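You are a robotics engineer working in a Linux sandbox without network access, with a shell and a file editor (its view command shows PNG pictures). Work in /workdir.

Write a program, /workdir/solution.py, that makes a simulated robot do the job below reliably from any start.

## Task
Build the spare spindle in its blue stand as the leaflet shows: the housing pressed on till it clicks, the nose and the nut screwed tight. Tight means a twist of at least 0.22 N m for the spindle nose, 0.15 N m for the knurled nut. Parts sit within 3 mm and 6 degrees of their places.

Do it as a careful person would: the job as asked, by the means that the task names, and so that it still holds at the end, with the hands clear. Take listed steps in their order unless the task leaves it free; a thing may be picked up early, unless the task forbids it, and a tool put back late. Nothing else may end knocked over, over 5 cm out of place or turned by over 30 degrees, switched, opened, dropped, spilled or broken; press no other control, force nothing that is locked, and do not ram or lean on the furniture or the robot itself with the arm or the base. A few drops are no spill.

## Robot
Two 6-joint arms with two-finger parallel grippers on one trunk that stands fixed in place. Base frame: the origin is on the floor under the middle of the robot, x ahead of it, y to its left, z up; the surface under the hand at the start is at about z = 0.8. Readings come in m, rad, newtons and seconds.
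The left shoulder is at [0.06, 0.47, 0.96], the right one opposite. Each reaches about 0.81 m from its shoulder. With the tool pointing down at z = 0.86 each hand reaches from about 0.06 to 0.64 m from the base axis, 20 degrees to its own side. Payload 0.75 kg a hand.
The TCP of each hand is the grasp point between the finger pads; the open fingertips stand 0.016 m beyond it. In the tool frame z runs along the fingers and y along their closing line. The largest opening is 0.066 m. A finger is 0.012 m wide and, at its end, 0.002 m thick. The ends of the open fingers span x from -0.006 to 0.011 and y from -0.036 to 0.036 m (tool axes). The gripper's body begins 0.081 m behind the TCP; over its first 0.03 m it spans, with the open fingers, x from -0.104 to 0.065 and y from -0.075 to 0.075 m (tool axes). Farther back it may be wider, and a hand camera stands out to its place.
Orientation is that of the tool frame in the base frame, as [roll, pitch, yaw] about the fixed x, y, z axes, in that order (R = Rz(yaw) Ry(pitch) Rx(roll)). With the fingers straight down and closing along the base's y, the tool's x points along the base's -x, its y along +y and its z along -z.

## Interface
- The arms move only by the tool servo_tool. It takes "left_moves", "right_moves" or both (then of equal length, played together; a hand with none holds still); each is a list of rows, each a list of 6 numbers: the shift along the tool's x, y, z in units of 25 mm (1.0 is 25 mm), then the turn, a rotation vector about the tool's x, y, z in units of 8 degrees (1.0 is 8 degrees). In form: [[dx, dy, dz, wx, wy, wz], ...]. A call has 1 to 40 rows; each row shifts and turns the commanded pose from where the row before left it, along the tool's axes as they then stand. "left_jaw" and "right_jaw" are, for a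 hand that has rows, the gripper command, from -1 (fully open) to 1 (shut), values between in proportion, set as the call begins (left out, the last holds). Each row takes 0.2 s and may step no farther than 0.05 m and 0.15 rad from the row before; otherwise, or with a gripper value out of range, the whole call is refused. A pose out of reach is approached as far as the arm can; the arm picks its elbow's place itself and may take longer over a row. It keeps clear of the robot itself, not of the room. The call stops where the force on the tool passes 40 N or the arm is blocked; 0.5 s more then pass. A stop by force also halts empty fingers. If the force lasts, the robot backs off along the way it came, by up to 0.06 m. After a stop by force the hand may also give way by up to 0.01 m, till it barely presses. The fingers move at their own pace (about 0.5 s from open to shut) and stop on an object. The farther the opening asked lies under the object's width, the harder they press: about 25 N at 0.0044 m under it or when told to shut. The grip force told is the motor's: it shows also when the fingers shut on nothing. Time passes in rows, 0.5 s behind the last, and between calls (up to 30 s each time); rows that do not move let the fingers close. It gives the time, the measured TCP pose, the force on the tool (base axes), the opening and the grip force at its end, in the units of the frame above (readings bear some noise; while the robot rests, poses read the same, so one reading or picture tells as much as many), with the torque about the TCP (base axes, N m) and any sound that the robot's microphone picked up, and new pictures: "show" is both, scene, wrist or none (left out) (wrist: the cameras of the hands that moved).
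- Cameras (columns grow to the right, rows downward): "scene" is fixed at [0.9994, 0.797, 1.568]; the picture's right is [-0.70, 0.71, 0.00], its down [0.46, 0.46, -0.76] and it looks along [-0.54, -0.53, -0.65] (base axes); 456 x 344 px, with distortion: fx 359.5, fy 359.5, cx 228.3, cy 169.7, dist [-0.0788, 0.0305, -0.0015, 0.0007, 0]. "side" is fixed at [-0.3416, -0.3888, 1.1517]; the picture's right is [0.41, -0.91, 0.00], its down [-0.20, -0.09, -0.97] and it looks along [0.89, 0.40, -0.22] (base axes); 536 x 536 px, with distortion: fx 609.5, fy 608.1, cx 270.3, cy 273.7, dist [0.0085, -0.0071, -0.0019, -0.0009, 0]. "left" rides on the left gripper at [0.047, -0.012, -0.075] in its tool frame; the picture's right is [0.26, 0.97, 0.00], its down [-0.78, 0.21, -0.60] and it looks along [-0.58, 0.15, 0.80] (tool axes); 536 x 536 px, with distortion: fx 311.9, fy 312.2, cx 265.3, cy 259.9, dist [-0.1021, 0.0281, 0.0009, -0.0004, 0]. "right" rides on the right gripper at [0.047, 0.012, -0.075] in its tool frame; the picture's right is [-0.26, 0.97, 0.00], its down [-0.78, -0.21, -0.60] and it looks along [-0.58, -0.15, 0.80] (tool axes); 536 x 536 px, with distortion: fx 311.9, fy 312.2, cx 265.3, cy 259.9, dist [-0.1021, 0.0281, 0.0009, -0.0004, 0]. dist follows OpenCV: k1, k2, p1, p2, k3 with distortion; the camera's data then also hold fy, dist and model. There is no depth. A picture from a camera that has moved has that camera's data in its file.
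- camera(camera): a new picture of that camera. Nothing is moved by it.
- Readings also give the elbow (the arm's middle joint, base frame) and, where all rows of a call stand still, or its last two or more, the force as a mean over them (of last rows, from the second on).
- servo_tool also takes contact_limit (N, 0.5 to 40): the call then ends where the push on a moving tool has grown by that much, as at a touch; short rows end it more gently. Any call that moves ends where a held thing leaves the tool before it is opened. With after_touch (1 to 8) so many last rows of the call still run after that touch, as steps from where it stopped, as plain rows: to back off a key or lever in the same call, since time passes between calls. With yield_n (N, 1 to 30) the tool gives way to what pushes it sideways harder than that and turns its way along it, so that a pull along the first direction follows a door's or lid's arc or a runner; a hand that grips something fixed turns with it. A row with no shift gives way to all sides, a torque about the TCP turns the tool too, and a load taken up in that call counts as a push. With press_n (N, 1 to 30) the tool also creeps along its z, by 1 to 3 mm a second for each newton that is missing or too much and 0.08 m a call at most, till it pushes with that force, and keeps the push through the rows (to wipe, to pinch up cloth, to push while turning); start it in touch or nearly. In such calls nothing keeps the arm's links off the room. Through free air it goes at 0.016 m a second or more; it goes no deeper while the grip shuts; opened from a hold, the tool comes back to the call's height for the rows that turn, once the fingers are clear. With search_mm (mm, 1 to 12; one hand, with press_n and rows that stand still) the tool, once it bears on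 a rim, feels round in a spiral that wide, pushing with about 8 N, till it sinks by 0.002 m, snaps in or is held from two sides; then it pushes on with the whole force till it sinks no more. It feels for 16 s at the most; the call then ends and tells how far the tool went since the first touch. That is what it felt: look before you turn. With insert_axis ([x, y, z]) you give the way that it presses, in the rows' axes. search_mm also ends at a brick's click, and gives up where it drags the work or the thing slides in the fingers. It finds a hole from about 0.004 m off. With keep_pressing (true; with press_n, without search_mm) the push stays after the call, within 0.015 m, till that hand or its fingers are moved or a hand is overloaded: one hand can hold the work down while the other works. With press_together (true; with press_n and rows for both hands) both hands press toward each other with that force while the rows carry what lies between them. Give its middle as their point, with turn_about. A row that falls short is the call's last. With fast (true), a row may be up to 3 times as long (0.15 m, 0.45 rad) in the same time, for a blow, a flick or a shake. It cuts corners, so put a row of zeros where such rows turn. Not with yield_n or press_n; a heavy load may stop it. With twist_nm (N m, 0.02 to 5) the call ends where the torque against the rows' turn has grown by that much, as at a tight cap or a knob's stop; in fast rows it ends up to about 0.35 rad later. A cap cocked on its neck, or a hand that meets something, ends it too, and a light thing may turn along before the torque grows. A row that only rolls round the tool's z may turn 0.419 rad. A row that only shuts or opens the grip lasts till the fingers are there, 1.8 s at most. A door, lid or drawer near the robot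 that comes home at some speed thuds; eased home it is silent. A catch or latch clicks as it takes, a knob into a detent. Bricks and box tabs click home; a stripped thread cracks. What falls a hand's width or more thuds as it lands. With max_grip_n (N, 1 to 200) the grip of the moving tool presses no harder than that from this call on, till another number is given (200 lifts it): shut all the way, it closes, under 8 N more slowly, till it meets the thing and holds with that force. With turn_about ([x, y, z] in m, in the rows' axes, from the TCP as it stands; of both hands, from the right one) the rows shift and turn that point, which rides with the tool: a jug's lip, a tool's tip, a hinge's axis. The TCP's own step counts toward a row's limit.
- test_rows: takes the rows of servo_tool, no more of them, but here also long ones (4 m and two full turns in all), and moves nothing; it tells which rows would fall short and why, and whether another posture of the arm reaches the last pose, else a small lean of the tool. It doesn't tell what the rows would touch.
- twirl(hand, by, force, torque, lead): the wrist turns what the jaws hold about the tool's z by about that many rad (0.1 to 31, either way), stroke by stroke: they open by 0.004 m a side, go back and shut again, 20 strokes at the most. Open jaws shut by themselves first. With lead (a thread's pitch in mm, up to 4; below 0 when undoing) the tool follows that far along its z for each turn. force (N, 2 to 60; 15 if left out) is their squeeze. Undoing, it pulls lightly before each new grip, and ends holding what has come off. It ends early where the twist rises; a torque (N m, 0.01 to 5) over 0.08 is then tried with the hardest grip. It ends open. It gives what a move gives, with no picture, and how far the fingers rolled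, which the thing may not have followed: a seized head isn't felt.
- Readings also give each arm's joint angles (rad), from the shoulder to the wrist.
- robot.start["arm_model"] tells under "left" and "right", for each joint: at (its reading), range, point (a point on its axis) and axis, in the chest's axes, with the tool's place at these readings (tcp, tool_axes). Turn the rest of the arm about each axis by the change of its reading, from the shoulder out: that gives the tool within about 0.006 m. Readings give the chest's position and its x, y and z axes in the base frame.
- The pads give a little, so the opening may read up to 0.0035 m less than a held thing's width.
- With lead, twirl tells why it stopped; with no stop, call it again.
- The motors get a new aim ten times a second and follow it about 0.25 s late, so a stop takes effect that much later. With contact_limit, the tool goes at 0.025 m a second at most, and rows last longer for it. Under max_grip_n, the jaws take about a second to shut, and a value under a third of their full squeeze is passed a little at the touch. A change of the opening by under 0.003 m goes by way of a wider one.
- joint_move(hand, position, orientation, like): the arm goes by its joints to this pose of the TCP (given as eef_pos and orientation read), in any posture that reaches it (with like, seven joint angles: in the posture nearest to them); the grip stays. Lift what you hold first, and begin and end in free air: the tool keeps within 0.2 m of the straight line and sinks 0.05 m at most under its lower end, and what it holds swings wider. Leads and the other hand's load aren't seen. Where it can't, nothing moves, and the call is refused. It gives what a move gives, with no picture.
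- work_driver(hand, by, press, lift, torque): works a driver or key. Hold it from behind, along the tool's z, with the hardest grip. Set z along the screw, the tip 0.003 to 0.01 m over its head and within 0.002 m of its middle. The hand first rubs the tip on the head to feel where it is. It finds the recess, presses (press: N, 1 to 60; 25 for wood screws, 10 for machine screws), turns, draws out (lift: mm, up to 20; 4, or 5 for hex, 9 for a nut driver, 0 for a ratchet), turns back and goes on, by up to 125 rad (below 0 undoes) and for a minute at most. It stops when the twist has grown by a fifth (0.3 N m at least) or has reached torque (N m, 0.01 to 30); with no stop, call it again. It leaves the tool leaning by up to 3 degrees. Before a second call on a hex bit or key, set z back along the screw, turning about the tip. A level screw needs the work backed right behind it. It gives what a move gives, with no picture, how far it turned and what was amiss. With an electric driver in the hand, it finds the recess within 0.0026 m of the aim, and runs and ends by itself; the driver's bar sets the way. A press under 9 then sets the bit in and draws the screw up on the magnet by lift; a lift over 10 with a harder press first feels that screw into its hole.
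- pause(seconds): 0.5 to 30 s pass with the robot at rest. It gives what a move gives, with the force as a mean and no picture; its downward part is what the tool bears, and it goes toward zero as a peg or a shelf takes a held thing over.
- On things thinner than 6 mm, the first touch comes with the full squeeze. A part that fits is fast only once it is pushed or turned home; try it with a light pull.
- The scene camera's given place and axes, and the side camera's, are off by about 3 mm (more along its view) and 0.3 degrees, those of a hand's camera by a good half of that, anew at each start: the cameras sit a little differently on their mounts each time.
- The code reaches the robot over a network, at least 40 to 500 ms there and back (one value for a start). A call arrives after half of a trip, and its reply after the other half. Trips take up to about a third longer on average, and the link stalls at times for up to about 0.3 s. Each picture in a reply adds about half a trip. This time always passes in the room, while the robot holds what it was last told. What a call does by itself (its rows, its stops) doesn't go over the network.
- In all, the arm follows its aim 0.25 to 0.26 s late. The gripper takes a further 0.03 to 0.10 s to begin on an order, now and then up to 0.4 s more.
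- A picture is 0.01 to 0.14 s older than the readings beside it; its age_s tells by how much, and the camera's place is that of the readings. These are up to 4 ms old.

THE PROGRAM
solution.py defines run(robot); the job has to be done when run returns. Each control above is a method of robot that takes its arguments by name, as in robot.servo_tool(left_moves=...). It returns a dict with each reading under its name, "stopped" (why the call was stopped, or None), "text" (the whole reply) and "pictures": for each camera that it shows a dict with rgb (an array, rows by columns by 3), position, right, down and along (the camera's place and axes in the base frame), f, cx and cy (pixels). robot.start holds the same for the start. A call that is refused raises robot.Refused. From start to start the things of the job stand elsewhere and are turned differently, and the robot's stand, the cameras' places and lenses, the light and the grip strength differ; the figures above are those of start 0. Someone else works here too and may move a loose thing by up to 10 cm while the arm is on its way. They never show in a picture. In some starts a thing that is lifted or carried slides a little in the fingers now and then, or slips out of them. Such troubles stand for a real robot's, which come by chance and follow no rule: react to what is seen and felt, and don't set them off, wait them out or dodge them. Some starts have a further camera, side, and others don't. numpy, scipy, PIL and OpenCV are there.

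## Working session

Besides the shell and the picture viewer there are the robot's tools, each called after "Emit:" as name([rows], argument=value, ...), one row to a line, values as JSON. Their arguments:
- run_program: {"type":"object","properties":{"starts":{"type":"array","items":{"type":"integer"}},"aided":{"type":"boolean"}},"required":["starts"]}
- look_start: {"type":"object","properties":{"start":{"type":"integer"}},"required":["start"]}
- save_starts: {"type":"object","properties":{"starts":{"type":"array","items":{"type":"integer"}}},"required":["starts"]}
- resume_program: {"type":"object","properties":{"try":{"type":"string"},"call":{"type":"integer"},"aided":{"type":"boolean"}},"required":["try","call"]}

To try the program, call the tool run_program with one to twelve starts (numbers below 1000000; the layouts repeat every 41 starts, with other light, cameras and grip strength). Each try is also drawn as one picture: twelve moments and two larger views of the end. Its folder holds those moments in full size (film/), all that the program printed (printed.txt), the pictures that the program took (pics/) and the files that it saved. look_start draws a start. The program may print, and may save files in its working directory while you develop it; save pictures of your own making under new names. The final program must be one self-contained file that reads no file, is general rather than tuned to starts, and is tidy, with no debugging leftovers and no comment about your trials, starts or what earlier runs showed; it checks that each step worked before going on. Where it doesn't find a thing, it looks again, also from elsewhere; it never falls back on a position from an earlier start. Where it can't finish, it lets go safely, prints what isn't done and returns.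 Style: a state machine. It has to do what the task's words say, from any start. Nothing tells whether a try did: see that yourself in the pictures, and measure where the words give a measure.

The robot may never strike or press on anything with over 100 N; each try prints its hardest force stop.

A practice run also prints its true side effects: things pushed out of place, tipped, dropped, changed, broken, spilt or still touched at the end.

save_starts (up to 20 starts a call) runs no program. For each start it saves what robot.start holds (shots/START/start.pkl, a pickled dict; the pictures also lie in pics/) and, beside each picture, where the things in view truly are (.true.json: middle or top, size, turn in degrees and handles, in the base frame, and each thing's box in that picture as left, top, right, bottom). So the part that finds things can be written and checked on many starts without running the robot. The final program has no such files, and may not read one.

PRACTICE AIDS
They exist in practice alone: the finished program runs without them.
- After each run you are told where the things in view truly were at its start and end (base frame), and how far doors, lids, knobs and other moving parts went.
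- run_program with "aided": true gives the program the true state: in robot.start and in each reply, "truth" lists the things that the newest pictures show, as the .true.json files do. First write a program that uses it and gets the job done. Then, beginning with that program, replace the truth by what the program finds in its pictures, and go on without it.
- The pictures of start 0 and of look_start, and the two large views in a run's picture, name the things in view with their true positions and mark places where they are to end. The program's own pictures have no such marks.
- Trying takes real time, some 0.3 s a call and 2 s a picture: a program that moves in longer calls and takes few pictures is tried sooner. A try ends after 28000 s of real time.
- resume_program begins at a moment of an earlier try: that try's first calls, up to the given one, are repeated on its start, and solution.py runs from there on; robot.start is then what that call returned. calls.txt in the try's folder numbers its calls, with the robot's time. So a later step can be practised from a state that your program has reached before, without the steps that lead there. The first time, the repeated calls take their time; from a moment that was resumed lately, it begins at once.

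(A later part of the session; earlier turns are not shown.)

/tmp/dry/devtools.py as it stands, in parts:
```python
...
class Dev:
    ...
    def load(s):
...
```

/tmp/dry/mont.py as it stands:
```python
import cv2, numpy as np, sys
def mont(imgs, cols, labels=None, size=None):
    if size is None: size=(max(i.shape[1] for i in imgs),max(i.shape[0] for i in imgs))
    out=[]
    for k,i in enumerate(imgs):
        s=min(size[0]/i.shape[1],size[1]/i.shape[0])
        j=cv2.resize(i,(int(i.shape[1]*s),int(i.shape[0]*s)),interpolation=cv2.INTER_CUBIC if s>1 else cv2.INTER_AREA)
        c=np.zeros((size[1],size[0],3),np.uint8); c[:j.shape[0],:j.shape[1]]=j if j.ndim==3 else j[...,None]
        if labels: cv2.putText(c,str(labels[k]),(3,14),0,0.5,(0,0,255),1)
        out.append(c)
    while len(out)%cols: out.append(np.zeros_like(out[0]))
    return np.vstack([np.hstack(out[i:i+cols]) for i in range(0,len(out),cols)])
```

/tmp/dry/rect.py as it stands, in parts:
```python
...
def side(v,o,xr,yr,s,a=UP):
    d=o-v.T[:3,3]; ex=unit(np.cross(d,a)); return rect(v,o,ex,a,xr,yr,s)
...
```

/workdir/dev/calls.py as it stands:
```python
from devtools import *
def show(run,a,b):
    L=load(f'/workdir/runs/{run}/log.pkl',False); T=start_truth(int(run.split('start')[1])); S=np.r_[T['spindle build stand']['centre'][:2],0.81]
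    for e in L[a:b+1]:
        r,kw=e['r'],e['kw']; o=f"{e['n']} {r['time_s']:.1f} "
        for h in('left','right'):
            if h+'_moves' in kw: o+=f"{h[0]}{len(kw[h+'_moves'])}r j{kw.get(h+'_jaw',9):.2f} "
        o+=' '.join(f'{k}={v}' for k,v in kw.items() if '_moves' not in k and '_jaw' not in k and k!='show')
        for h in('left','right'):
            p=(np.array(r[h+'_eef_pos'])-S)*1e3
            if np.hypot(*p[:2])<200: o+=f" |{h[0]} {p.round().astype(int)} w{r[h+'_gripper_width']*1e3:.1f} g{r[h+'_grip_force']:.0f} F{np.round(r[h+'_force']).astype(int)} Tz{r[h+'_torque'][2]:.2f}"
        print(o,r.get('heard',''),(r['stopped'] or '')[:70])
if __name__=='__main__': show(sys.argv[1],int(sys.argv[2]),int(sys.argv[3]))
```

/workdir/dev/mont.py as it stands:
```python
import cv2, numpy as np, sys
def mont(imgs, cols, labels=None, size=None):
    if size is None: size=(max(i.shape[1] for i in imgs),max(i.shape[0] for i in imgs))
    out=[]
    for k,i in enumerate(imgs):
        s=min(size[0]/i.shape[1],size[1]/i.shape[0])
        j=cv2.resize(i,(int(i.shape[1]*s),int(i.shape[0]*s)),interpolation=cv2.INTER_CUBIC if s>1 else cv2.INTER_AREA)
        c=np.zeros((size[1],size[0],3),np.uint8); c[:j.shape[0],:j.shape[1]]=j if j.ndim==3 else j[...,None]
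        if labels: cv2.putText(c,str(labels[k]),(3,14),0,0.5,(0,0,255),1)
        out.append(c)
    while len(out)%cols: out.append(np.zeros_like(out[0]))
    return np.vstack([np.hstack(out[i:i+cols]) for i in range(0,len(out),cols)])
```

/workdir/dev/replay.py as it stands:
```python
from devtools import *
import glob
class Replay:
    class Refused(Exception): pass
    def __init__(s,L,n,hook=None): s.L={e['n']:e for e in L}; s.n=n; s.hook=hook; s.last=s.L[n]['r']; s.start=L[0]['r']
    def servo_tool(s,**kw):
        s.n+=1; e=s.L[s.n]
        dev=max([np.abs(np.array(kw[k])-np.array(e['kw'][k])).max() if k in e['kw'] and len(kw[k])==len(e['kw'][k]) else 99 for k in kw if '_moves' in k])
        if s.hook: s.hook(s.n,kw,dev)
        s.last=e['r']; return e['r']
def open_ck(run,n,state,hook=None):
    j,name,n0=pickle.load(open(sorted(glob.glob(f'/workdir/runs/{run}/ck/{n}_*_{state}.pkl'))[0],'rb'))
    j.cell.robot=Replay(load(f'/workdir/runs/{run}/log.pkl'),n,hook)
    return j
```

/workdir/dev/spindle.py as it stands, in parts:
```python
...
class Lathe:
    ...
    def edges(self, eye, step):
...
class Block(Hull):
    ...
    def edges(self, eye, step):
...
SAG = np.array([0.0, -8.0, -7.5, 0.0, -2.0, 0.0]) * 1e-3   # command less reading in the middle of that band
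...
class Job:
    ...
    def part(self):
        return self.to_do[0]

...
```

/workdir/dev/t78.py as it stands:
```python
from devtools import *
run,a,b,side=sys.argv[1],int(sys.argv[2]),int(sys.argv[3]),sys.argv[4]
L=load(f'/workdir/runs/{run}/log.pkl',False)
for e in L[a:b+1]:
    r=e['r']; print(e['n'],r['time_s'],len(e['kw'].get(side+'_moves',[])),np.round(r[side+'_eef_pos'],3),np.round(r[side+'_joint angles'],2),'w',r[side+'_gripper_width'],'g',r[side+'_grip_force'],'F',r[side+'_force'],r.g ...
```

```bash
cd /workdir/dev; python t78.py 053_start140 616 641 left | cut -c1-220; python t78.py 053_start140 616 641 right | cut -c1-220; python calls.py 053_start140 634 641
```

```text
616 1746.0 31 [0.15 0.24 1.09] [ 1.19 -0.76  0.    2.2   0.02  1.12  0.02] w 0.041 g 0.0 F [1.5, -2.6, 1.6] None None
617 1753.9 0 [0.14 0.24 1.09] [ 1.19 -0.76  0.    2.21  0.02  1.13  0.02] w 0.041 g 0.1 F [0.3, -1.8, 0.9] None None
618 1755.1 0 [0.14 0.24 1.09] [ 1.19 -0.76  0.    2.21  0.02  1.13  0.02] w 0.041 g 0.0 F [0.5, -1.0, 0.7] None None
619 1757.9 0 [0.14 0.24 1.09] [ 1.19 -0.76  0.    2.21  0.02  1.13  0.02] w 0.041 g 0.0 F [1.3, -1.4, 0.1] None None
620 1759.1 0 [0.14 0.24 1.09] [ 1.19 -0.76  0.    2.21  0.02  1.13  0.02] w 0.041 g 0.1 F [0.9, -1.6, 0.4] None None
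621 1761.2 0 [0.14 0.24 1.09] [ 1.19 -0.77  0.    2.21  0.02  1.13  0.02] w 0.041 g 0.2 F [1.0, -1.8, 0.6] None None
622 1763.8 0 [0.14 0.24 1.09] [ 1.19 -0.77  0.    2.21  0.02  1.13  0.02] w 0.041 g 0.1 F [0.6, -1.4, 0.4] None None
623 1766.0 0 [0.14 0.24 1.09] [ 1.19 -0.77  0.    2.21  0.02  1.13  0.02] w 0.041 g 0.0 F [-0.7, -1.6, -0.2] None None
624 1767.4 0 [0.14 0.24 1.09] [ 1.19 -0.77  0.    2.21  0.02  1.13  0.02] w 0.041 g 0.1 F [-0.4, -1.3, -0.5] None None
625 1768.8 0 [0.14 0.24 1.09] [ 1.19 -0.77  0.    2.21  0.02  1.13  0.02] w 0.041 g 0.0 F [0.5, -2.1, 0.2] None None
626 1770.5 0 [0.14 0.24 1.09] [ 1.19 -0.77  0.    2.21  0.02  1.13  0.02] w 0.041 g 0.0 F [-0.8, -0.9, 0.2] None None
627 1773.2 0 [0.14 0.24 1.09] [ 1.19 -0.77  0.    2.21  0.02  1.13  0.02] w 0.041 g 0.0 F [0.7, -0.9, 0.7] None None
628 1774.6 0 [0.14 0.24 1.09] [ 1.19 -0.77  0.    2.21  0.02  1.13  0.02] w 0.041 g 0.2 F [0.1, -0.5, 0.0] None None
629 1775.8 0 [0.14 0.24 1.09] [ 1.19 -0.77  0.    2.21  0.02  1.13  0.02] w 0.041 g 0.1 F [-0.1, -0.4, 0.1] None None
630 1777.0 0 [0.14 0.24 1.09] [ 1.19 -0.77  0.    2.21  0.02  1.13  0.02] w 0.041 g 0.0 F [-0.2, 0.1, 0.8] None None
631 1782.7 22 [0.51 0.06 1.04] [ 0.72  0.38  0.    1.32  0.07  0.62 -0.01] w 0.041 g 0.0 F [-3.8, 3.8, -0.5] None None
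632 1783.8 1 [0.51 0.06 1.04] [ 0.72  0.39  0.    1.32  0.07  0.62 -0.01] w 0.041 g 0.0 F [-3.8, 3.4, -0.8] None None
633 1787.2 9 [0.53 0.05 1.02] [0.72 0.45 0.   1.29 0.05 0.57 0.  ] w 0.041 g 0.0 F [-4.3, 3.6, -0.7] None None
634 1788.4 1 [0.53 0.05 1.02] [0.72 0.45 0.   1.28 0.05 0.57 0.01] w 0.041 g 0.0 F [-3.5, 3.7, -1.1] None None
635 1791.5 6 [0.54 0.05 1.02] [0.72 0.48 0.   1.25 0.05 0.56 0.01] w 0.041 g 0.1 F [-5.3, 4.3, -1.3] None None
636 1793.5 5 [0.53 0.04 1.  ] [ 0.91  0.72  0.    0.83 -0.6   1.13  1.09] w 0.041 g 0.2 F [-4.2, 6.0, -1.7] None None
637 1795.1 2 [0.53 0.04 1.01] [ 0.91  0.73  0.    0.81 -0.61  1.15  1.1 ] w 0.023 g 31.1 F [-4.7, 7.6, -0.8] None None
638 1799.5 12 [0.55 0.05 1.01] [ 0.53  0.7   0.    0.88  0.71  1.09 -1.11] w 0.0227 g 31.4 F [-7.6, 1.4, 0.9] None None
639 1802.1 7 [0.53 0.04 0.99] [ 0.92  0.75  0.    0.81 -0.63  1.17  1.11] w 0.0398 g 0.1 F [-15.0, 14.2, -8.3] None None
640 1803.7 2 [0.52 0.03 1.  ] [ 0.93  0.75  0.    0.81 -0.64  1.16  1.13] w 0.0001 g 24.0 F [-8.3, 4.7, -3.7] None None
641 1804.9 1 [0.52 0.03 1.  ] [ 0.93  0.75  0.    0.8  -0.64  1.16  1.15] w 0.0001 g 24.2 F [-3.7, 0.2, -5.3] None None
616 1746.0 0 [ 0.5  -0.04  1.09] [ 0.68  0.47  0.    0.97  0.31  1.03 -0.57] w 0.066 g 0.1 F [-0.5, 0.1, -0.4] None None
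617 1753.9 32 [0.54 0.01 0.97] [ 0.51  1.01  0.    0.87  1.65  1.16 -1.96] w 0.0481 g 0.1 F [-7.4, -4.4, 1.2] None None
618 1755.1 1 [0.54 0.01 0.97] [ 0.51  1.01  0.    0.87  1.65  1.16 -1.96] w 0.0481 g 0.1 F [-6.7, -4.2, 1.0] None None
619 1757.9 6 [0.54 0.03 0.97] [ 0.54  1.04  0.    0.78  1.64  1.13 -1.92] w 0.0481 g 0.0 F [-6.7, -4.2, 0.3] None None
620 1759.1 1 [0.54 0.03 0.97] [ 0.54  1.04  0.    0.78  1.64  1.13 -1.92] w 0.0481 g 0.1 F [-6.5, -4.2, 1.3] None None
621 1761.2 2 [0.54 0.03 0.97] [ 0.54  1.07  0.    0.75  1.64  1.12 -1.9 ] w 0.0481 g 0.1 F [-6.3, -4.6, 1.5] None None
622 1763.8 8 [0.54 0.04 0.98] [ 0.55  1.08  0.    0.68  1.6   1.11 -1.8 ] w 0.0481 g 0.0 F [-2.2, -2.0, -1.4] None None
623 1766.0 2 [0.54 0.04 0.99] [ 0.55  1.08  0.    0.67  1.6   1.11 -1.79] w 0.0232 g 30.5 F [-2.7, -3.1, 0.0] None None
624 1767.4 1 [0.54 0.04 0.99] [ 0.55  1.08  0.    0.67  1.6   1.11 -1.79] w 0.0483 g 0.1 F [-1.9, -2.1, -0.5] None None
625 1768.8 2 [0.54 0.03 0.98] [ 0.55  1.07  0.    0.72  1.61  1.11 -1.83] w 0.0483 g 0.2 F [8.8, 5.2, -2.6] None None
626 1770.5 2 [0.54 0.03 0.98] [ 0.55  1.06  0.    0.72  1.61  1.12 -1.83] w 0.0182 g 0.1 F [5.3, 3.7, -1.8] None None
627 1773.2 8 [0.54 0.03 0.97] [ 0.54  1.06  0.    0.77  1.67  1.13 -1.94] w 0.0181 g 0.6 F [1.8, 2.3, 4.5] None None
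628 1774.6 2 [0.54 0.03 0.97] [ 0.54  1.06  0.    0.77  1.67  1.12 -1.94] w 0.0184 g 0.0 F [-6.8, -6.6, 6.7] None None
629 1775.8 1 [0.54 0.03 0.97] [ 0.55  1.07  0.    0.75  1.65  1.12 -1.92] w 0.014 g 30.6 F [-1.7, -2.2, 1.4] None None
630 1777.0 1 [0.54 0.03 0.97] [ 0.55  1.07  0.    0.75  1.64  1.12 -1.92] w 0.014 g 30.9 F [-1.6, -1.5, 1.1] None None
631 1782.7 0 [0.54 0.03 0.97] [ 0.54  1.06  0.    0.75  1.64  1.12 -1.92] w 0.014 g 31.1 F [3.2, 3.1, 0.9] None None
632 1783.8 0 [0.54 0.03 0.97] [ 0.54  1.06  0.    0.75  1.64  1.12 -1.92] w 0.014 g 30.8 F [3.7, 1.9, 0.3] None None
633 1787.2 0 [0.54 0.03 0.97] [ 0.54  1.06  0.    0.75  1.64  1.12 -1.92] w 0.014 g 30.9 F [3.1, 1.9, 0.9] None None
634 1788.4 0 [0.54 0.03 0.97] [ 0.54  1.06  0.    0.75  1.64  1.12 -1.92] w 0.014 g 30.2 F [2.1, 1.1, 0.9] None None
635 1791.5 0 [0.54 0.03 0.97] [ 0.54  1.06  0.    0.75  1.64  1.12 -1.92] w 0.014 g 31.0 F [3.1, 0.7, 0.4] None None
636 1793.5 0 [0.54 0.03 0.97] [ 0.54  1.06  0.    0.75  1.64  1.12 -1.92] w 0.014 g 30.9 F [3.6, 0.7, 1.0] None None
637 1795.1 0 [0.54 0.03 0.97] [ 0.54  1.06  0.    0.75  1.64  1.12 -1.91] w 0.014 g 31.0 F [3.3, 1.0, -0.3] None None
638 1799.5 0 [0.54 0.03 0.97] [ 0.54  1.06  0.    0.75  1.64  1.12 -1.91] w 0.014 g 30.3 F [0.3, 0.4, -1.2] None None
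639 1802.1 0 [0.55 0.02 0.97] [ 0.52  1.06  0.    0.75  1.65  1.12 -1.87] w 0.0141 g 30.9 F [5.0, -6.3, 2.2] None None
640 1803.7 0 [0.55 0.02 0.97] [ 0.53  1.06  0.    0.75  1.64  1.12 -1.89] w 0.014 g 31.0 F [3.8, -1.3, 0.1] None None
641 1804.9 0 [0.55 0.02 0.97] [ 0.53  1.06  0.    0.75  1.64  1.12 -1.89] w 0.014 g 30.7 F [4.1, -2.0, 0.1] None None
634 1788.4 l1r j-0.25  |l [-15  13 214] w41.0 g0 F[-4  4 -1] Tz-0.01 |r [ -5 -10 163] w14.0 g30 F[2 1 1] Tz-0.08  
635 1791.5 l6r j-0.25  |l [ -8   8 208] w41.0 g0 F[-5  4 -1] Tz-0.01 |r [ -5 -10 163] w14.0 g31 F[3 1 0] Tz-0.04  
636 1793.5 l5r j-0.25 fast=True |l [-16  -4 195] w41.0 g0 F[-4  6 -2] Tz-0.01 |r [ -5 -10 163] w14.0 g31 F[4 1 1] Tz-0.08  
637 1795.1 l2r j1.00 max_grip_n=200 |l [-16  -3 196] w23.0 g31 F[-5  8 -1] Tz-0.06 |r [ -4 -11 163] w14.0 g31 F[3 1 0] Tz-0.04  
638 1799.5 l12r j1.00 twist_nm=0.24 |l [  0  11 204] w22.7 g31 F[-8  1  1] Tz0.08 |r [ -4 -11 163] w14.0 g30 F[ 0  0 -1] Tz-0.03  
639 1802.1 l7r j-0.25 fast=True |l [-20  -4 184] w39.8 g0 F[-15  14  -8] Tz-0.21 |r [  9 -23 165] w14.1 g31 F[ 5 -6  2] Tz0.21  
640 1803.7 l2r j1.00 max_grip_n=200 |l [-21 -10 187] w0.1 g24 F[-8  5 -4] Tz0.04 |r [  2 -16 164] w14.0 g31 F[ 4 -1  0] Tz-0.03  
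641 1804.9 l1r j1.00  |l [-21 -10 187] w0.1 g24 F[-4  0 -5] Tz0.13 |r [  2 -16 164] w14.0 g31 F[ 4 -2  0] Tz-0.06  
```

```bash
cd /workdir; for r in runs/05[0-3]_*; do echo "== $r: $(grep -a screwing $r/notes.txt | cut -c1-100 | tr '\n' '|')"; done
```

```text
== runs/050_start106: 
== runs/051_start126: [400] screwing left 38.0 2.519746558076908 -87.4802534419231 [0.24 0.97 0.  ]|[633] screwing left 38.0 -4.955452216896772 -42.45545221689677 [-0.02  0.98  0.17]|
== runs/051_start144: [393] screwing right 17.0 123.15525444975795 -19.344745550242056 [ 0.38 -0.93  0.  ]|[576] screwing right 24.0 108.21391245829012 -26.786087541709875 [ 0.37 -0.91  0.17]|
== runs/051_start147: [292] screwing left 31.0 3.2304342340453984 -101.7695657659546 [0.21 0.98 0.  ]|[541] screwing left 24.0 -19.28165265434955 -64.28165265434954 [-0.05  0.98  0.17]|
== runs/051_start174: [372] screwing right 17.0 128.5701022330863 23.570102233086324 [ 0.91 -0.42  0.  ]|[587] screwing right 24.0 113.49841585479176 8.498415854791764 [ 0.35 -0.94  0.  ]|
== runs/052_start124: [290] screwing right 17.0 120.962545764393 23.462545764393003 [ 0.91 -0.42  0.  ]|[517] screwing right 24.0 113.49083949933639 -6.5091605006635875 [ 0.34 -0.92  0.17]|
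== runs/052_start143: [318] screwing left 17.0 25.968602248957243 -109.03139775104276 [0.15 0.99 0.  ]|[518] screwing left 24.0 18.455981745703088 -94.04401825429692 [-0.11  0.99  0.  ]|
== runs/052_start157: [290] screwing right 17.0 128.6148140703956 23.6148140703956 [ 0.91 -0.42  0.  ]|[579] screwing right 24.0 113.60051964451486 -6.399480355485127 [ 0.34 -0.92  0.17]|
== runs/052_start177: [306] screwing right 17.0 129.15322847176756 31.65322847176756 [ 0.27 -0.95 -0.17]|[541] screwing right 17.0 129.17560895880416 -50.82439104119584 [ 0.27 -0.95  0.17]|
== runs/053_start140: [329] screwing left 38.0 3.158662237951649 -86.84133776204834 [0.23 0.97 0.  ]|[615] screwing left 46.0 3.120122716014576 -86.87987728398542 [-0.03  1.    0.  ]|
== runs/053_start141: [315] screwing right 17.0 128.27147286636443 -21.728527133635534 [ 0.35 -0.93  0.  ]|[503] screwing right 24.0 113.2965025332584 -21.703497466741588 [ 0.35 -0.92  0.17]|
== runs/053_start145: [315] screwing right 17.0 121.8778303716486 24.377830371648614 [ 0.9  -0.43  0.  ]|[548] screwing right 24.0 114.3538658844306 -5.64613411556939 [ 0.33 -0.93  0.17]|
== runs/053_start148: [316] screwing left 31.0 8.169477548738039 -104.33052245126196 [0.19 0.98 0.  ]|[548] screwing right 46.0 64.24812723399641 11.748127233996422 [ 0.27 -0.95  0.17]|
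== runs/053_start153: [320] screwing right 24.0 128.49885412443496 8.498854124434976 [ 0.09 -0.98 -0.17]|[542] screwing right 24.0 113.5835722170427 -6.416427782957287 [ 0.34 -0.92  0.17]|
== runs/053_start154: [345] screwing right 24.0 96.16017131185205 -16.339828688147936 [ 0.43 -0.9   0.  ]|[588] screwing right 31.0 96.21311162740487 -1.2868883725951237 [ 0.18 -0.98  0.  ]|
== runs/053_start156: [336] screwing left 17.0 27.38866091801269 -107.61133908198731 [0.13 0.99 0.  ]|[581] screwing left 17.0 -2.6233922750255965 -77.62339227502558 [-0.13  0.98  0.17]|
== runs/053_start161: [352] screwing right 17.0 136.66306759529925 16.663067595299257 [ 0.87 -0.49  0.  ]|[582] screwing right 17.0 136.67617179979638 -43.323828200203614 [ 0.26 -0.95  0.17]|
```

```bash
cd /workdir; cat > dev/t80.py <<'EOF'
import re,glob,sys,numpy as np
for r in sorted(glob.glob('/workdir/runs/'+(sys.argv[1] if len(sys.argv)>1 else '05[0-3]')+'_*')):
    cur=None; out=[]
    for l in open(r+'/notes.txt',errors='ignore'):
        if ' screwing ' in l:
            w=l.split(); cur=dict(n=w[0],side=w[2],lean=float(w[3]),span=float(w[4])-float(w[5]),p=[],f=[],there=None); out.append(cur)
        elif cur and (' regrip ' in l or ' there ' in l):
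            v=re.findall(r'\[([^\]]*)\]',l); p=np.array(v[1].split(),float); f=np.array(v[2].replace(',',' ').split(),float)
            if ' there ' in l: cur['there']=p
            else: cur['p'].append(p); cur['f'].append(f)
    for c in out:
        if not c['p']: continue
        p=np.array(c['p']); z0=187 if p[:,2].mean()>150 else 123
        print(r[-12:],c['n'],c['side'][0],'lean',round(c['lean']),'span',round(c['span']),'n',len(p),'there dz',(c['there'][2]-z0).round(1),'dz mean %.1f min %.1f max %.1f'%((p[:,2]-z0).mean(),(p[:,2]-z0).min(),(p[:,2]-z0).max()),'xy',p[:,:2].mean(0).round(1),'max',np.hypot(*p[:,:2].T).max().round(1))
EOF
python dev/t80.py '0[45][0-9]' | tail -75
```

```text
/042_start85 [297] l lean 31 span 90 n 13 there dz -1.0 dz mean 0.3 min -0.3 max 1.0 xy [ 0.9 -0.6] max 2.0
/042_start85 [586] l lean 46 span 98 n 17 there dz 0.5 dz mean 0.9 min -0.4 max 1.9 xy [1.2 0.1] max 3.6
/042_start85 [733] l lean 46 span 98 n 1 there dz -34.1 dz mean 241.7 min 241.7 max 241.7 xy [ 92.5 195.9] max 216.6
/042_start85 [771] l lean 46 span 98 n 1 there dz 85.5 dz mean 96.0 min 96.0 max 96.0 xy [-34.4 170.2] max 173.6
/042_start85 [813] l lean 46 span 98 n 1 there dz 113.5 dz mean 118.2 min 118.2 max 118.2 xy [116.4 -16.3] max 117.5
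/044_start85 [586] l lean 46 span 98 n 24 there dz -0.2 dz mean 0.9 min 0.2 max 2.1 xy [1.7 0.3] max 2.6
/045_start85 [586] l lean 46 span 98 n 30 there dz -1.4 dz mean -0.6 min -6.0 max 1.7 xy [ 1.1 -0.2] max 3.6
/046_start85 [586] l lean 46 span 98 n 2 there dz -0.3 dz mean 7.0 min -4.5 max 18.4 xy [ 1.5 -0.7] max 3.6
/047_start85 [586] l lean 46 span 98 n 27 there dz 0.5 dz mean 0.0 min -4.9 max 2.1 xy [2.  0.1] max 4.0
048_start127 [340] r lean 17 span 120 n 10 there dz -0.3 dz mean 0.1 min -0.8 max 1.4 xy [0.5 0.1] max 1.4
048_start127 [537] r lean 17 span 135 n 14 there dz -0.5 dz mean 0.1 min -0.9 max 1.3 xy [-0.2  1.2] max 1.8
/048_start42 [285] l lean 24 span 135 n 9 there dz -1.1 dz mean 0.1 min -0.9 max 0.8 xy [-0.6 -0.8] max 2.1
/048_start42 [504] l lean 38 span 135 n 15 there dz -0.1 dz mean -1.2 min -3.5 max 1.0 xy [0.1 0.1] max 2.8
/048_start42 [611] l lean 38 span 135 n 3 there dz 0.3 dz mean -0.8 min -1.7 max 0.8 xy [-0.1  0.2] max 2.3
/048_start63 [313] r lean 17 span 112 n 10 there dz 0.7 dz mean 0.7 min -0.8 max 2.6 xy [0.5 0.1] max 1.7
/048_start63 [557] r lean 17 span 105 n 1 there dz 2.1 dz mean -16.4 min -16.4 max -16.4 xy [0.7 0. ] max 0.7
/048_start63 [585] r lean 17 span 105 n 19 there dz -0.7 dz mean 0.1 min -1.6 max 1.3 xy [-0.5 -0.1] max 1.7
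/048_start95 [294] r lean 17 span 112 n 10 there dz -1.8 dz mean 0.1 min -1.1 max 1.4 xy [0.3 0. ] max 1.4
/048_start95 [532] r lean 17 span 180 n 1 there dz -2.6 dz mean -0.8 min -0.8 max -0.8 xy [0.9 0.6] max 1.1
/048_start95 [565] r lean 17 span 180 n 1 there dz -0.9 dz mean 0.9 min 0.9 max 0.9 xy [ 1.8 -0.9] max 2.0
049_start136 [306] r lean 17 span 105 n 12 there dz -0.4 dz mean 0.2 min -3.7 max 1.3 xy [ 0.5 -0.3] max 1.9
049_start136 [500] r lean 17 span 180 n 15 there dz 0.0 dz mean 0.2 min -1.4 max 0.7 xy [-0.1  0.1] max 0.8
051_start126 [400] l lean 38 span 90 n 14 there dz 0.5 dz mean 0.2 min -3.4 max 3.3 xy [-0.2  0.4] max 2.2
051_start126 [633] l lean 38 span 37 n 45 there dz -0.8 dz mean 0.7 min -1.4 max 4.2 xy [0.8 0.8] max 2.5
051_start144 [393] r lean 17 span 142 n 9 there dz -2.5 dz mean -3.1 min -3.7 max -1.8 xy [ 0.2 -3. ] max 3.7
051_start144 [576] r lean 24 span 135 n 17 there dz -0.2 dz mean 0.1 min -0.6 max 1.0 xy [-0.4  0.1] max 2.0
051_start147 [292] l lean 31 span 105 n 12 there dz -1.3 dz mean -0.1 min -4.4 max 1.4 xy [ 0.6 -0.1] max 1.4
051_start147 [541] l lean 24 span 45 n 39 there dz -3.3 dz mean 0.3 min -0.9 max 3.5 xy [0.1 0.2] max 1.1
051_start174 [372] r lean 17 span 105 n 12 there dz -0.5 dz mean -1.2 min -4.2 max 0.3 xy [-0.6  0.4] max 1.7
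051_start174 [587] r lean 24 span 105 n 19 there dz 1.0 dz mean 0.6 min -0.6 max 2.7 xy [0.1 0.4] max 1.8
052_start124 [290] r lean 17 span 98 n 13 there dz 0.0 dz mean -0.1 min -4.1 max 2.8 xy [ 0.3 -0.5] max 1.4
052_start124 [517] r lean 24 span 120 n 16 there dz -0.3 dz mean 0.4 min -0.5 max 1.4 xy [ 0.1 -0.2] max 1.2
052_start143 [318] l lean 17 span 135 n 10 there dz -0.8 dz mean -0.3 min -6.6 max 0.8 xy [0.5 0.2] max 2.5
052_start143 [518] l lean 24 span 112 n 19 there dz 1.0 dz mean 0.3 min -0.9 max 1.0 xy [0.2 0.5] max 1.3
052_start157 [290] r lean 17 span 105 n 12 there dz -3.0 dz mean -0.2 min -6.1 max 1.7 xy [-0.4  0.7] max 1.5
052_start157 [579] r lean 24 span 120 n 19 there dz 0.4 dz mean 0.2 min -1.0 max 1.3 xy [-0.4  0.7] max 2.2
052_start177 [306] r lean 17 span 98 n 13 there dz -1.0 dz mean -0.4 min -2.0 max 0.9 xy [ 0.8 -1.9] max 3.7
052_start177 [541] r lean 17 span 180 n 14 there dz 0.0 dz mean 0.1 min -2.6 max 1.3 xy [ 0.1 -1.2] max 2.2
053_start140 [329] l lean 38 span 90 n 14 there dz 0.7 dz mean 0.1 min -5.7 max 1.9 xy [ 0.6 -0.4] max 2.0
053_start140 [615] l lean 46 span 90 n 2 there dz -0.8 dz mean -10.3 min -14.5 max -6.1 xy [-6.3 -4.2] max 11.5
053_start141 [315] r lean 17 span 150 n 9 there dz -1.7 dz mean -0.2 min -4.2 max 2.1 xy [-0.6  0.1] max 1.2
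053_start141 [503] r lean 24 span 135 n 17 there dz -0.5 dz mean 0.0 min -2.0 max 1.1 xy [-0.9  0.4] max 1.4
053_start145 [315] r lean 17 span 97 n 13 there dz 0.0 dz mean -0.1 min -4.5 max 1.7 xy [-0.3  0.5] max 1.9
053_start145 [548] r lean 24 span 120 n 18 there dz -0.9 dz mean 0.1 min -1.5 max 1.4 xy [-0.2  0.3] max 1.9
053_start148 [316] l lean 31 span 112 n 11 there dz 0.0 dz mean 0.1 min -3.3 max 1.3 xy [-1.2 -0. ] max 2.6
053_start148 [548] r lean 46 span 52 n 36 there dz 1.2 dz mean 0.2 min -1.3 max 2.3 xy [-1.2  1.8] max 4.3
053_start153 [320] r lean 24 span 120 n 10 there dz -4.3 dz mean -0.8 min -3.0 max 0.1 xy [ 0.1 -0.8] max 2.8
053_start153 [542] r lean 24 span 120 n 14 there dz -1.9 dz mean 0.3 min -0.7 max 1.1 xy [-0.9  0.2] max 1.6
053_start154 [345] r lean 24 span 112 n 11 there dz -0.1 dz mean -0.3 min -2.6 max 1.1 xy [-0.9  0.8] max 2.5
053_start154 [588] r lean 31 span 98 n 18 there dz -0.9 dz mean 0.0 min -2.9 max 1.3 xy [-0.6  1. ] max 2.6
053_start156 [336] l lean 17 span 135 n 9 there dz 1.3 dz mean -0.6 min -3.5 max 2.1 xy [-1.7 -0.8] max 5.4
053_start156 [581] l lean 17 span 75 n 24 there dz 0.5 dz mean 0.2 min -1.7 max 2.8 xy [-0.7 -0.4] max 2.8
053_start161 [352] r lean 17 span 120 n 11 there dz -0.3 dz mean -0.3 min -4.9 max 1.0 xy [ 2.  -1.1] max 3.2
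053_start161 [582] r lean 17 span 180 n 11 there dz 0.6 dz mean 0.0 min -0.6 max 0.6 xy [ 0.2 -0.2] max 1.0
```

```bash
cd /workdir/dev; cat t65.py; python t65.py 053_start140 615 SCREW 0 631 640 2>&1 | cut -c1-250
```

```text
from replay import *
run,n0,side,a0,a1=sys.argv[1],int(sys.argv[2]),int(sys.argv[4]),int(sys.argv[5]),int(sys.argv[6])
T=Cell.take; F=Cell.follow
def follow(s,paths,*a,**k):
    if a0<=s.robot.n+1<=a1:
        for arm,p in paths.items(): print('   follow',len(p),'to',p[-1],'band',*(arm.band(arm.q)*1e3).round(), 'via',p[0] if len(p)>1 else '')
    return F(s,paths,*a,**k)
Cell.follow=follow
def take(s,r):
    T(s,r); n=s.robot.n; a=s.arms[side]
    if a0<=n<=a1: print(n,'q',a.q,'lag',(a.lag()*1e3).round(),'band',*(a.band(a.q)*1e3).round(),'pinch',(apply(a.tool,PINCH)*1e3).round(1),'aim-tool',(twist_between(a.forward(a.q),a.aim)*[1e3,1e3,1e3,57,57,57]).round(1),a.force.round(),(r['stopped'] or '')[:50])
    if n>a1: raise SystemExit
    return r
Cell.take=take
np.set_printoptions(linewidth=250)
j=open_ck(run,n0,sys.argv[3]); st=State[sys.argv[3]]
while True: st=j.step(st)
   follow 1 to [-0.71  0.36  1.34 -0.06  0.61  0.01] band [ -5. -23. -26. -39. -12.  45.] [ -1.   2. -11. -33.  -2.  51.] via 
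631 q [-0.72  0.38  1.33 -0.07  0.62  0.01] lag [  8. -27. -17. -31. -27.  48.] band [ -5. -48. -26. -39. -12.  45.] [ -1.  -3. -11. -33.  -2.  51.] pinch [-27.8  16.7 204.5] aim-tool [ 4.1 -1.6 28.9 -2.6 -3.4 -1. ] [-4.  4. -0.] 
632 q [-0.72  0.38  1.33 -0.07  0.62  0.01] lag [  8. -28. -17. -34. -25.  51.] band [ -0. -64. -18. -32. -26.  44.] [  7. -25.  -6. -27. -12.  48.] pinch [-27.3  16.5 204.6] aim-tool [ 3.6 -1.4 28.8 -2.5 -3.3 -1.1] [-4.  3. -1.] 
   follow 3 to [-0.72  0.44  1.28 -0.05  0.57 -0.  ] band [ -0. -64. -18. -32. -26.  44.] [  7. -25.  -6. -27. -12.  48.] via [-0.72  0.4   1.31 -0.06  0.6   0.  ]
633 q [-0.72  0.44  1.29 -0.05  0.57 -0.01] lag [  7. -26. -29. -30. -20.  46.] band [ -0. -65. -18. -32. -26.  44.] [  7. -25.  -6. -27. -12.  48.] pinch [ -7.5   6.7 191.2] aim-tool [ 5.2 -2.4 32.5 -2.6 -3.5 -0.9] [-4.  4. -1.] 
634 q [-0.72  0.45  1.29 -0.05  0.57 -0.01] lag [  7. -26. -27. -32. -20.  47.] band [ -0. -65. -28. -34. -21.  45.] [  7. -25. -13. -30.  -9.  49.] pinch [ -7.1   6.6 191.5] aim-tool [ 4.8 -2.3 32.2 -2.6 -3.4 -1. ] [-4.  4. -1.] 
   follow 2 to [-0.72  0.48  1.25 -0.05  0.57 -0.01] band [ -0. -65. -28. -34. -21.  45.] [  7. -25. -13. -30.  -9.  49.] via [-0.72  0.46  1.27 -0.05  0.57 -0.01]
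635 q [-0.72  0.48  1.25 -0.05  0.56 -0.01] lag [  5. -25. -32. -36.  -9.  49.] band [ -0. -66. -28. -34. -21.  45.] [  7. -26. -13. -30.  -9.  49.] pinch [  0.    0.8 186.2] aim-tool [ 3.3 -3.4 32.2 -2.4 -3.  -1.2] [-5.  4. -1.] 
   follow 5 to [-0.91  0.72  0.83  0.65  1.13 -1.13] band [ -0. -66. -32. -35. -21.  45.] [  7. -25. -15. -31.  -9.  49.] via [-0.72  0.48  1.25 -0.05  0.56 -0.01]
636 q [-0.91  0.72  0.83  0.6   1.13 -1.09] lag [ -7. -25. -32.  27.  -8.   1.] band [ -0. -70. -32. -35. -21.  45.] [  7. -26. -15. -31.  -9.  49.] pinch [ -4.4  -2.  180.4] aim-tool [ 2.  -4.3 31.9 -1.8 -3.5 -0.7] [-4.  6. -2.] 
637 q [-0.91  0.73  0.82  0.61  1.14 -1.1 ] lag [ -6. -32. -20.  18. -20.   8.] band [ -7. -70. -32.  16. -21.   5.] [  2. -25. -15.  23.  -8.  10.] pinch [ -3.6  -1.2 180.9] aim-tool [ 1.2 -4.9 31.6 -2.1 -3.2 -1.2] [-5.  8. -1.] 
   follow 12 to [-0.52  0.72  0.84 -0.76  1.13  1.12] band [ -7. -70. -32.  16. -21.   5.] [  2. -25. -15.  23.  -8.  10.] via [-0.89  0.63  0.99  0.61  0.96 -1.02]
638 q [-0.53  0.7   0.88 -0.71  1.09  1.11] lag [ 12.   0. -72.  -4.  33.  20.] band [ -7. -69. -32.  16. -21.   5.] [  2. -25. -15.  23.  -8.  10.] pinch [ -0.5   2.6 180.5] aim-tool [ 6.4  2.  26.3 -1.4 -3.1 -1.3] [-8.  1.  1.] 
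   follow 7 to [-0.91  0.72  0.83  0.65  1.13 -1.13] band [ -7. -69. -32.  16. -21.   5.] [  2. -25. -15.  23.  -8.  10.] via [-0.53  0.7   0.88 -0.71  1.09  1.11]
639 q [-0.92  0.75  0.81  0.64  1.17 -1.11] lag [  2. -55. -14.  42. -47. -16.] band [ -7. -70. -32.  16. -21.   5.] [  2. -25. -15.  23.  -8.  10.] pinch [ -7.5  -1.4 170.1] aim-tool [ 8.  -2.2 48.5 -4.  -5.6 -0.8] [-15.  14.  -8.] 
640 q [-0.93  0.75  0.81  0.64  1.16 -1.13] lag [ 10. -55. -11.  36. -36.   4.] band [  1. -92. -16.  33. -51. -15.] [  8. -52.  -4.  40. -44.  -9.] pinch [ -9.   -7.2 172.5] aim-tool [ 9.7  3.3 46.  -2.9 -5.  -0.8] [-8.  5. -4.] 
SCREW: a hand lost its grip while the knurled nut was turned
```

```bash
cd /workdir/dev; cat > t81.py <<'EOF'
from devtools import *
import glob
np.set_printoptions(linewidth=250,suppress=True)
run=sys.argv[1]
fs=sorted(glob.glob(f'/workdir/runs/{run}/ck/*.pkl'),key=lambda f:(float(os.path.basename(f).split('_')[1])))
for f in fs:
    j,name,n=pickle.load(open(f,'rb'))
    if name in sys.argv[2].split(',') and j.to_do:
        print(n,name,j.part.name[-8:],*[f"{a.side[0]} {((a.edges.mean(0)-SAG)*1e3).round().astype(int)} {'P' if np.abs(a.q-a.parked).max()<0.1 else ' '}" for a in j.cell.arms])
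EOF
python t81.py 053_start140 GRIP,ALIGN,INSERT,RELEASE,SCREW,CHECK | tail -50; python - <<'EOF'
from devtools import *
L=load('/workdir/runs/053_start140/log.pkl',False)
for e in L[1:]:
    r=e['r']
    if r.get('stopped') or 'press_n' in e['kw'] or 'short' in r['text'] or 'clear' in r['text']: print(e['n'],[k for k in e['kw'] if 'moves' in k],{k:v for k,v in e['kw'].items() if 'moves' not in k and 'jaw' not in k},(r['stopped'] or '')[:80], r['text'][:150].replace('\n',' '))
EOF
```

```text
221 RELEASE ling fan l [  0 -11   2  -4 -11   1]   r [ 6  1  1 -9  0 -1]  
224 CHECK ling fan l [  0 -10   6  -9  -8   6]   r [ 6  1  1 -9  0 -1]  
225 GRIP  bearing l [  0 -10   6  -9  -8   6]   r [ 6  1  1 -9  0 -1]  
237 ALIGN  bearing l [ -5  -7  13   0 -15   0] P r [  0  -7   2 -25   5  15]  
253 GRIP  bearing l [ -1  -9 -11   5   0  -5]   r [ 25   2   4 -27   5  22] P
264 ALIGN  bearing l [ 1 -9  2  9  0 -4]   r [ 25   2   4 -27   5  22] P
274 INSERT  bearing l [  0 -16   3  -4  -9   1]   r [ 11   0   1 -16   0   7]  
285 RELEASE  bearing l [  1 -16   8  -6 -16   1]   r [ 11   0   1 -16   0   7]  
288 CHECK  bearing l [  1 -13  11  -7 -10   4]   r [ 11   0   1 -16   0   7]  
289 GRIP dle nose l [  1 -13  11  -7 -10   4]   r [ 11   0   1 -16   0   7]  
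301 ALIGN dle nose l [ -6 -10  13  10  -9  -9] P r [  0 -10  10 -20   5   5]  
311 INSERT dle nose l [  1 -12   6  -2 -11   5]   r [  3  -8  11 -16  -4   3]  
325 RELEASE dle nose l [  1 -12   6  -2 -11   5]   r [ 2 -2  0 -8 -1 -6]  
328 CHECK dle nose l [  1 -12   6  -2 -11   5]   r [  2  -4   2 -17  -1   3]  
329 SCREW dle nose l [  1 -12   6  -2 -11   5]   r [  2  -4   2 -17  -1   3]  
392 CHECK dle nose l [  1 -10   5   0  -5   8]   r [ -4 -12   0 -17  -1   4]  
399 GRIP ust ring l [  1 -10   5   0  -5   8] P r [ -1  -2   2 -22   1   7]  
411 ALIGN ust ring l [  1 -10   5   0  -5   8] P r [  0  -9   6 -15  -4   8]  
422 INSERT ust ring l [  3  -6  -1 -14   9  19]   r [  3  -5  -1 -36   6  13]  
429 RELEASE ust ring l [  3  -6  -1 -14   9  19]   r [0 0 0 0 0 0]  
432 CHECK ust ring l [  3  -6  -1 -14   9  19]   r [  5 -17  -7 -13  12  18]  
449 CHECK ust ring l [ 16 -14   1 -12  12  31] P r [  8 -23 -21   2  25   1]  
458 GRIP s collet l [  8 -10   3 -32   1  44] P r [  9 -39   9  -1  -3  32]  
469 ALIGN s collet l [  8 -10   3 -32   1  44] P r [  9 -29   0  11  16  20]  
479 INSERT s collet l [  5 -11   6 -21   2  24]   r [  6 -39   4 -22  -8  34]  
483 RELEASE s collet l [  5 -11   6 -21   2  24]   r [  6 -39  10 -22 -14  34]  
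486 CHECK s collet l [  5 -11   6 -21   2  24]   r [  6 -35   2 -26 -13  38]  
487 GRIP ing burr l [  5 -11   6 -21   2  24]   r [  6 -35   2 -26 -13  38]  
499 ALIGN ing burr l [  5 -11   6 -21   2  24] P r [  8 -40   4   1  16  11]  
509 INSERT ing burr l [  5 -10   2 -32   1  35]   r [  5 -44  12 -21 -19  33]  
523 ALIGN ing burr l [  5 -10   2 -32   1  35]   r [0 0 0 0 0 0]  
528 ALIGN ing burr l [  7 -13   9 -28   2  32]   r [  6 -44   6 -35 -16  45]  
539 INSERT ing burr l [  9 -16   8 -36   3  44]   r [  7 -44   5 -25 -15  34]  
548 RELEASE ing burr l [  9 -16   8 -36   3  44]   r [  7 -44  13 -28 -17  37]  
551 CHECK ing burr l [  9 -16   8 -36   3  44]   r [  7 -40   8 -28 -13  40]  
568 CHECK ing burr l [ 22 -14   5 -24   7  42] P r [  9 -23 -25   5  32  -6]  
572 GRIP rled nut l [  3 -17  12 -12  -2  26]   r [  8 -33   4 -12  -8  22]  
584 ALIGN rled nut l [-1 -8  7 -2 10  8]   r [  8 -33   4 -12  -8  22]  
595 INSERT rled nut l [  0 -18  11 -14  -4  21]   r [  8 -44   7  -9 -13  24]  
611 RELEASE rled nut l [ -3   0 -11 -36  -5  48]   r [  8 -44   7  -9 -13  24]  
614 CHECK rled nut l [ -3   0 -11 -36  -5  48]   r [  8 -44   7  -9 -13  24]  
615 SCREW rled nut l [ -3   0 -11 -36  -5  48]   r [  8 -44   7  -9 -13  24]  
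646 CHECK rled nut l [ -1 -45  16  32 -38 -10]   r [  5 -49  28  21 -12  -9]  
649 CHECK rled nut l [  5 -33   5 -24 -25  44]   r [  7 -37   5  -7  -4  24]  
649 SCREW rled nut l [  5 -33   5 -24 -25  44]   r [  7 -37   5  -7  -4  24]  
652 SCREW rled nut l [  5 -33   5 -24 -25  44]   r [  8 -41   0 -22  -4  38]  
652 CHECK rled nut l [  5 -33   5 -24 -25  44]   r [  8 -41   0 -22  -4  38]  
655 CHECK rled nut l [  5 -27   5 -22 -24  44]   r [  9 -33   0 -28  -3  45]  
655 SCREW rled nut l [  5 -27   5 -22 -24  44]   r [  9 -33   0 -28  -3  45]  
658 SCREW rled nut l [  5 -25   5 -22 -24  44]   r [ 10 -37   0 -25  -3  43]  
383 ['left_moves'] {'twist_nm': 0.29} stopped in row 3 (left hand): the torque grew by the amount asked; the commanded time_s: 1032.0 left_eef_pos: [0.5343, 0.04, 0.9522] left_orientation: [-3.032, 0.648, 3.021] left_force: [-5.3, 4.6, -3.3] left_torque: [-0.17, 0.04, 
386 ['left_moves'] {'twist_nm': 0.29} stopped in row 3 (left hand): the torque grew by the amount asked; the commanded time_s: 1038.0 left_eef_pos: [0.5325, 0.0401, 0.9461] left_orientation: [-3.044, 0.649, 2.955] left_force: [-3.9, 3.4, 0.2] left_torque: [-0.16, -0.01
427 ['right_moves'] {'press_n': 6, 'search_mm': 3, 'insert_axis': [0.8944617200980931, 0.03018390506862018, 0.44612460496364587]}  time_s: 1180.2 left_eef_pos: [0.5249, 0.1102, 1.0661] left_orientation: [-3.128, 0.845, 1.962] left_force: [-0.6, 0.0, 0.1] left_mean force: [-1.31, 0
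514 ['right_moves'] {'press_n': 6, 'search_mm': 3, 'insert_axis': [0.8466717426443263, -0.0068990007671543, 0.5320708261087371]}  time_s: 1452.6 left_eef_pos: [0.4854, 0.0914, 1.061] left_orientation: [-3.039, 0.963, 2.531] left_force: [0.0, 0.9, -0.1] left_mean force: [-0.87, 0.
604 ['left_moves'] {'press_n': 6, 'search_mm': 3, 'insert_axis': [0.7776353084966031, -0.0033652552477167123, 0.6287066104603246]}  time_s: 1716.1 left_eef_pos: [0.5368, 0.0444, 1.0467] left_orientation: [-3.044, 0.982, 2.511] left_force: [3.0, -2.3, 10.4] left_mean force: [0.22, 0
```

```bash
cd /workdir; grep -l joint_move dev/*.py src/* runs/*/calls.txt 2>/dev/null | head; cd dev; python - <<'EOF'
from devtools import *
L=load('/workdir/runs/053_start140/log.pkl',False)
print(L[383]['r']['stopped']); print(L[427]['r']['text'][-900:])
EOF
cat devtools.py | head -60; python t81.py 053_start148 SCREW; python t81.py 053_start156 SCREW;python t81.py 053_start145 SCREW;python t81.py 053_start153 SCREW; python t81.py 053_start141 SCREW
```

```text
dev/t11.py
dev/t23.py
runs/004_start1/calls.txt
runs/005_start1/calls.txt
runs/008_start0/calls.txt
runs/008_start13/calls.txt
runs/008_start3/calls.txt
runs/009_start0/calls.txt
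runs/009_start3/calls.txt
runs/010_start0/calls.txt
stopped in row 3 (left hand): the torque grew by the amount asked; the commanded pose is now the measured one
0.5249, 0.1102, 1.0661]
left_orientation: [-3.128, 0.845, 1.962]
left_force: [-0.6, 0.0, 0.1]
left_mean force: [-1.31, 0.61, 0.11]
left_torque: [-0.02, 0.03, 0.0]
left_gripper_width: 0.0658
left_grip_force: 0.1
left_joint angles: [0.492, 0.38, 0.0, 1.25, 0.656, 0.918, -0.941]
left_elbow: [0.2084, 0.3915, 1.217]
right_eef_pos: [0.5383, 0.0306, 0.9705]
right_orientation: [-2.862, 1.114, -2.344]
right_force: [-1.5, -3.1, 6.8]
right_mean force: [-0.76, 0.55, 6.34]
right_torque: [0.15, -0.04, 0.14]
right_gripper_width: 0.0257
right_grip_force: 31.0
right_joint angles: [0.916, 0.703, 0.0, 1.19, -1.208, 0.414, 1.234]
right_elbow: [0.2081, -0.281, 1.1514]
right joints allow a turn about the tool's z of: [1.745, -4.189]
the right tool went since the first touch: [-0.0024, -0.0018, 0.0]
chest position: [0.0001, -0.0001, 0.9599]
chest axes: [[1.0, 0.0, 0.0], [0.0, 1.0, -0.0001], [0.0, 0.0001, 1.0]]
import sys; sys.path.insert(0,'/workdir/dev')
import os
os.environ.setdefault('OMP_NUM_THREADS','1')
import spindle; from spindle import *
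from logw import Log, load
from mont import mont
import pickle, time, copy
np.set_printoptions(precision=2,suppress=True,linewidth=170)
cv2.setNumThreads(1)
COL=[(0,0,255),(0,255,0),(255,0,255),(0,255,255),(255,255,0)]
def draw(v,things,hiders=(),scale=1,box=None,gamma=0.7,spacing=4):
    im=cv2.resize(((v.rgb[...,::-1]/255.)**gamma*255).astype(np.uint8),None,fx=scale,fy=scale,interpolation=cv2.INTER_CUBIC)
    for k,t in enumerate(things):
        P=v.outline(t,hiders,spacing)[0]
        if len(P):
            for u in (v.project(apply(t.pose,P))+0.5)*scale-0.5: cv2.circle(im,(int(u[0]*16),int(u[1]*16)),11,COL[k%5],-1,cv2.LINE_AA,4)
    if box is not None:
        x0,y0,x1,y1=[int(b*scale) for b in box]; P=400*scale; im=cv2.copyMakeBorder(im,P,P,P,P,0)[y0+P:y1+P,x0+P:x1+P]
    return im
def crop(v,things,hiders,centre,half=90,scale=3,**kw):
    u=np.clip(v.project(centre),0,535); return draw(v,things,hiders,scale,(int(u[0])-half,int(u[1])-half,int(u[0])+half,int(u[1])+half),**kw)
def truth_pose(t,part,S):
    """upright guess from a truth entry"""
    return frame(None,np.array(t['centre'])-S-part.shape.middle)
def tilt(p): return np.degrees(angle_between(p[:3,2],UP))
class Dev:
    """logging, pictures and checkpoints for practice runs"""
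    def __init__(s,robot):
        s.robot=Log(robot); s.f=open('notes.txt','w'); s.k=0; s.name=os.path.basename(os.getcwd()); s.start=int(s.name.split('start')[1].split('_')[0]); s.cell=None; s.n0=0
        spindle.note=s.note; os.makedirs('my',exist_ok=True); s.t0=time.time(); s.S=None; s.fits=open('fits.pkl','wb')
    def p(s,*a): print(f'[{s.robot.n+s.n0}]',*a,file=s.f,flush=True)
    def note(s,what,*a):
        c=s.cell
        if a and isinstance(a[0],dict):
            views,part,support=a[:3]; s.k+=1; ims=[]; things=[t for v,t in support if v is list(views.values())[0]]
            for arm,v in views.items():
                ims.append(crop(v,things[::-1],c.hiders(arm),part.middle,134,2)); 
            cv2.imwrite(f'my/{s.k:03d}_{what}.jpg',np.hstack(ims))
            pickle.dump(dict(n=s.robot.n,k=s.k,what=what,part=part.name,views={a_.side:(v.pose,np.packbits(v.mask),a_.tool,a_.opening) for a_,v in views.items()},things={t.name:t.pose for t in c.known_parts()}),s.fits); s.fits.flush()
            s.p(f'#{s.k}',what,part.name,part.place*1e3,'tilt',(part.axis[:2]*57.3).round(1),' '.join(f'{t.name.split()[-1]}:{n}/{w:.2f}' for (v,t),(n,w) in support.items() if n and (isinstance(t,Part) or t.name=='stand')),*a[3:])
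        elif a and isinstance(a[0],Arm):
            arm=a[0]; x=''
            if arm.held: G=arm.in_hand; x=f'grip pt {(apply(G,UP*arm.held.grip)-PINCH)*1e3} lean {np.degrees(np.arctan2(-G[0,2],-G[2,2])):.1f} side {np.degrees(G[1,2]):.1f}'
            s.p(what,arm.side,f'open {arm.opening*1e3:.1f}','pinch',apply(arm.tool,PINCH)*1e3,'F',arm.force,x,*[y for y in a[1:] if not isinstance(y,Thing)])
        else: s.p(what,*a)
    def save(s,label,extra=None):
        c=s.cell; r=s.robot.pause(seconds=0.5); c.take(r); c.robot=None; os.makedirs('/workdir/ckpt',exist_ok=True)
        pickle.dump((c,label,extra,s.robot.n+s.n0,s.S),open(f"/workdir/ckpt/{s.start}_{r['time_s']:.1f}.pkl",'wb')); c.robot=s.robot
        s.p('CHECKPOINT',label,'call',s.robot.n+s.n0,'time',r['time_s'],'real',round(time.time()-s.t0),'cpu',round(time.process_time()))
    def load(s):
        t=s.robot.start['time_s']
        if t<0.5: return None
        import glob
        for f in sorted(glob.glob(f'/workdir/ckpt/{s.start}_*.pkl'),key=lambda f:abs(float(f.split('_')[-1][:-4])-t))[:6]:
            c,label,extra,s.n0,s.S=pickle.load(open(f,'rb'))
            if max(np.abs(Arm(a.side,s.robot.start).q-a.q).max() for a in c.arms)<0.012: break
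        else: raise SystemExit('no checkpoint fits')
        print('resuming',f,t,label); c.robot=s.robot; s.cell=c; c.furniture=furniture(); c.fixtures=fixtures(); c.dice=np.random.default_rng(0)
        for a in c.arms:
            if not hasattr(a,'edges'): a.edges=np.array([a.sag-SLACK,a.sag+SLACK])
316 SCREW dle nose l [-15   3 -17  29   3 -24]   r [ -6 -17   6  23  -9 -16]  
548 SCREW rled nut l [ 0 -5 -1 -6 -1  4]   r [-12 -22  24  25 -21 -26]  
336 SCREW dle nose l [  2 -12 -16   1   2   1]   r [  7   1   0 -34  -3  27]  
581 SCREW rled nut l [  7 -12   7 -27  -2  50]   r [  1  -5 -15 -13  21   7]  
315 SCREW dle nose l [  7  -2  -3 -12   1   9]   r [  0 -13  10  -6  -8   2]  
548 SCREW rled nut l [ 16   0 -11 -12   8   2]   r [-1 -7  2 -2 -1  5]  
320 SCREW dle nose l [  3  12 -10  -8  -3   6]   r [  4  -2  -4 -19  -2  19]  
542 SCREW rled nut l [  4   7  -6 -12 -14  11]   r [  1 -32   4  -7 -16  10]  
315 SCREW dle nose l [-2  2 -5  3 -3 -6]   r [ -4  -4  -7   2   4 -11]  
503 SCREW rled nut l [-3 -5  0  3 -5 -6]   r [  4  -4  -7 -18   5  25]  
```

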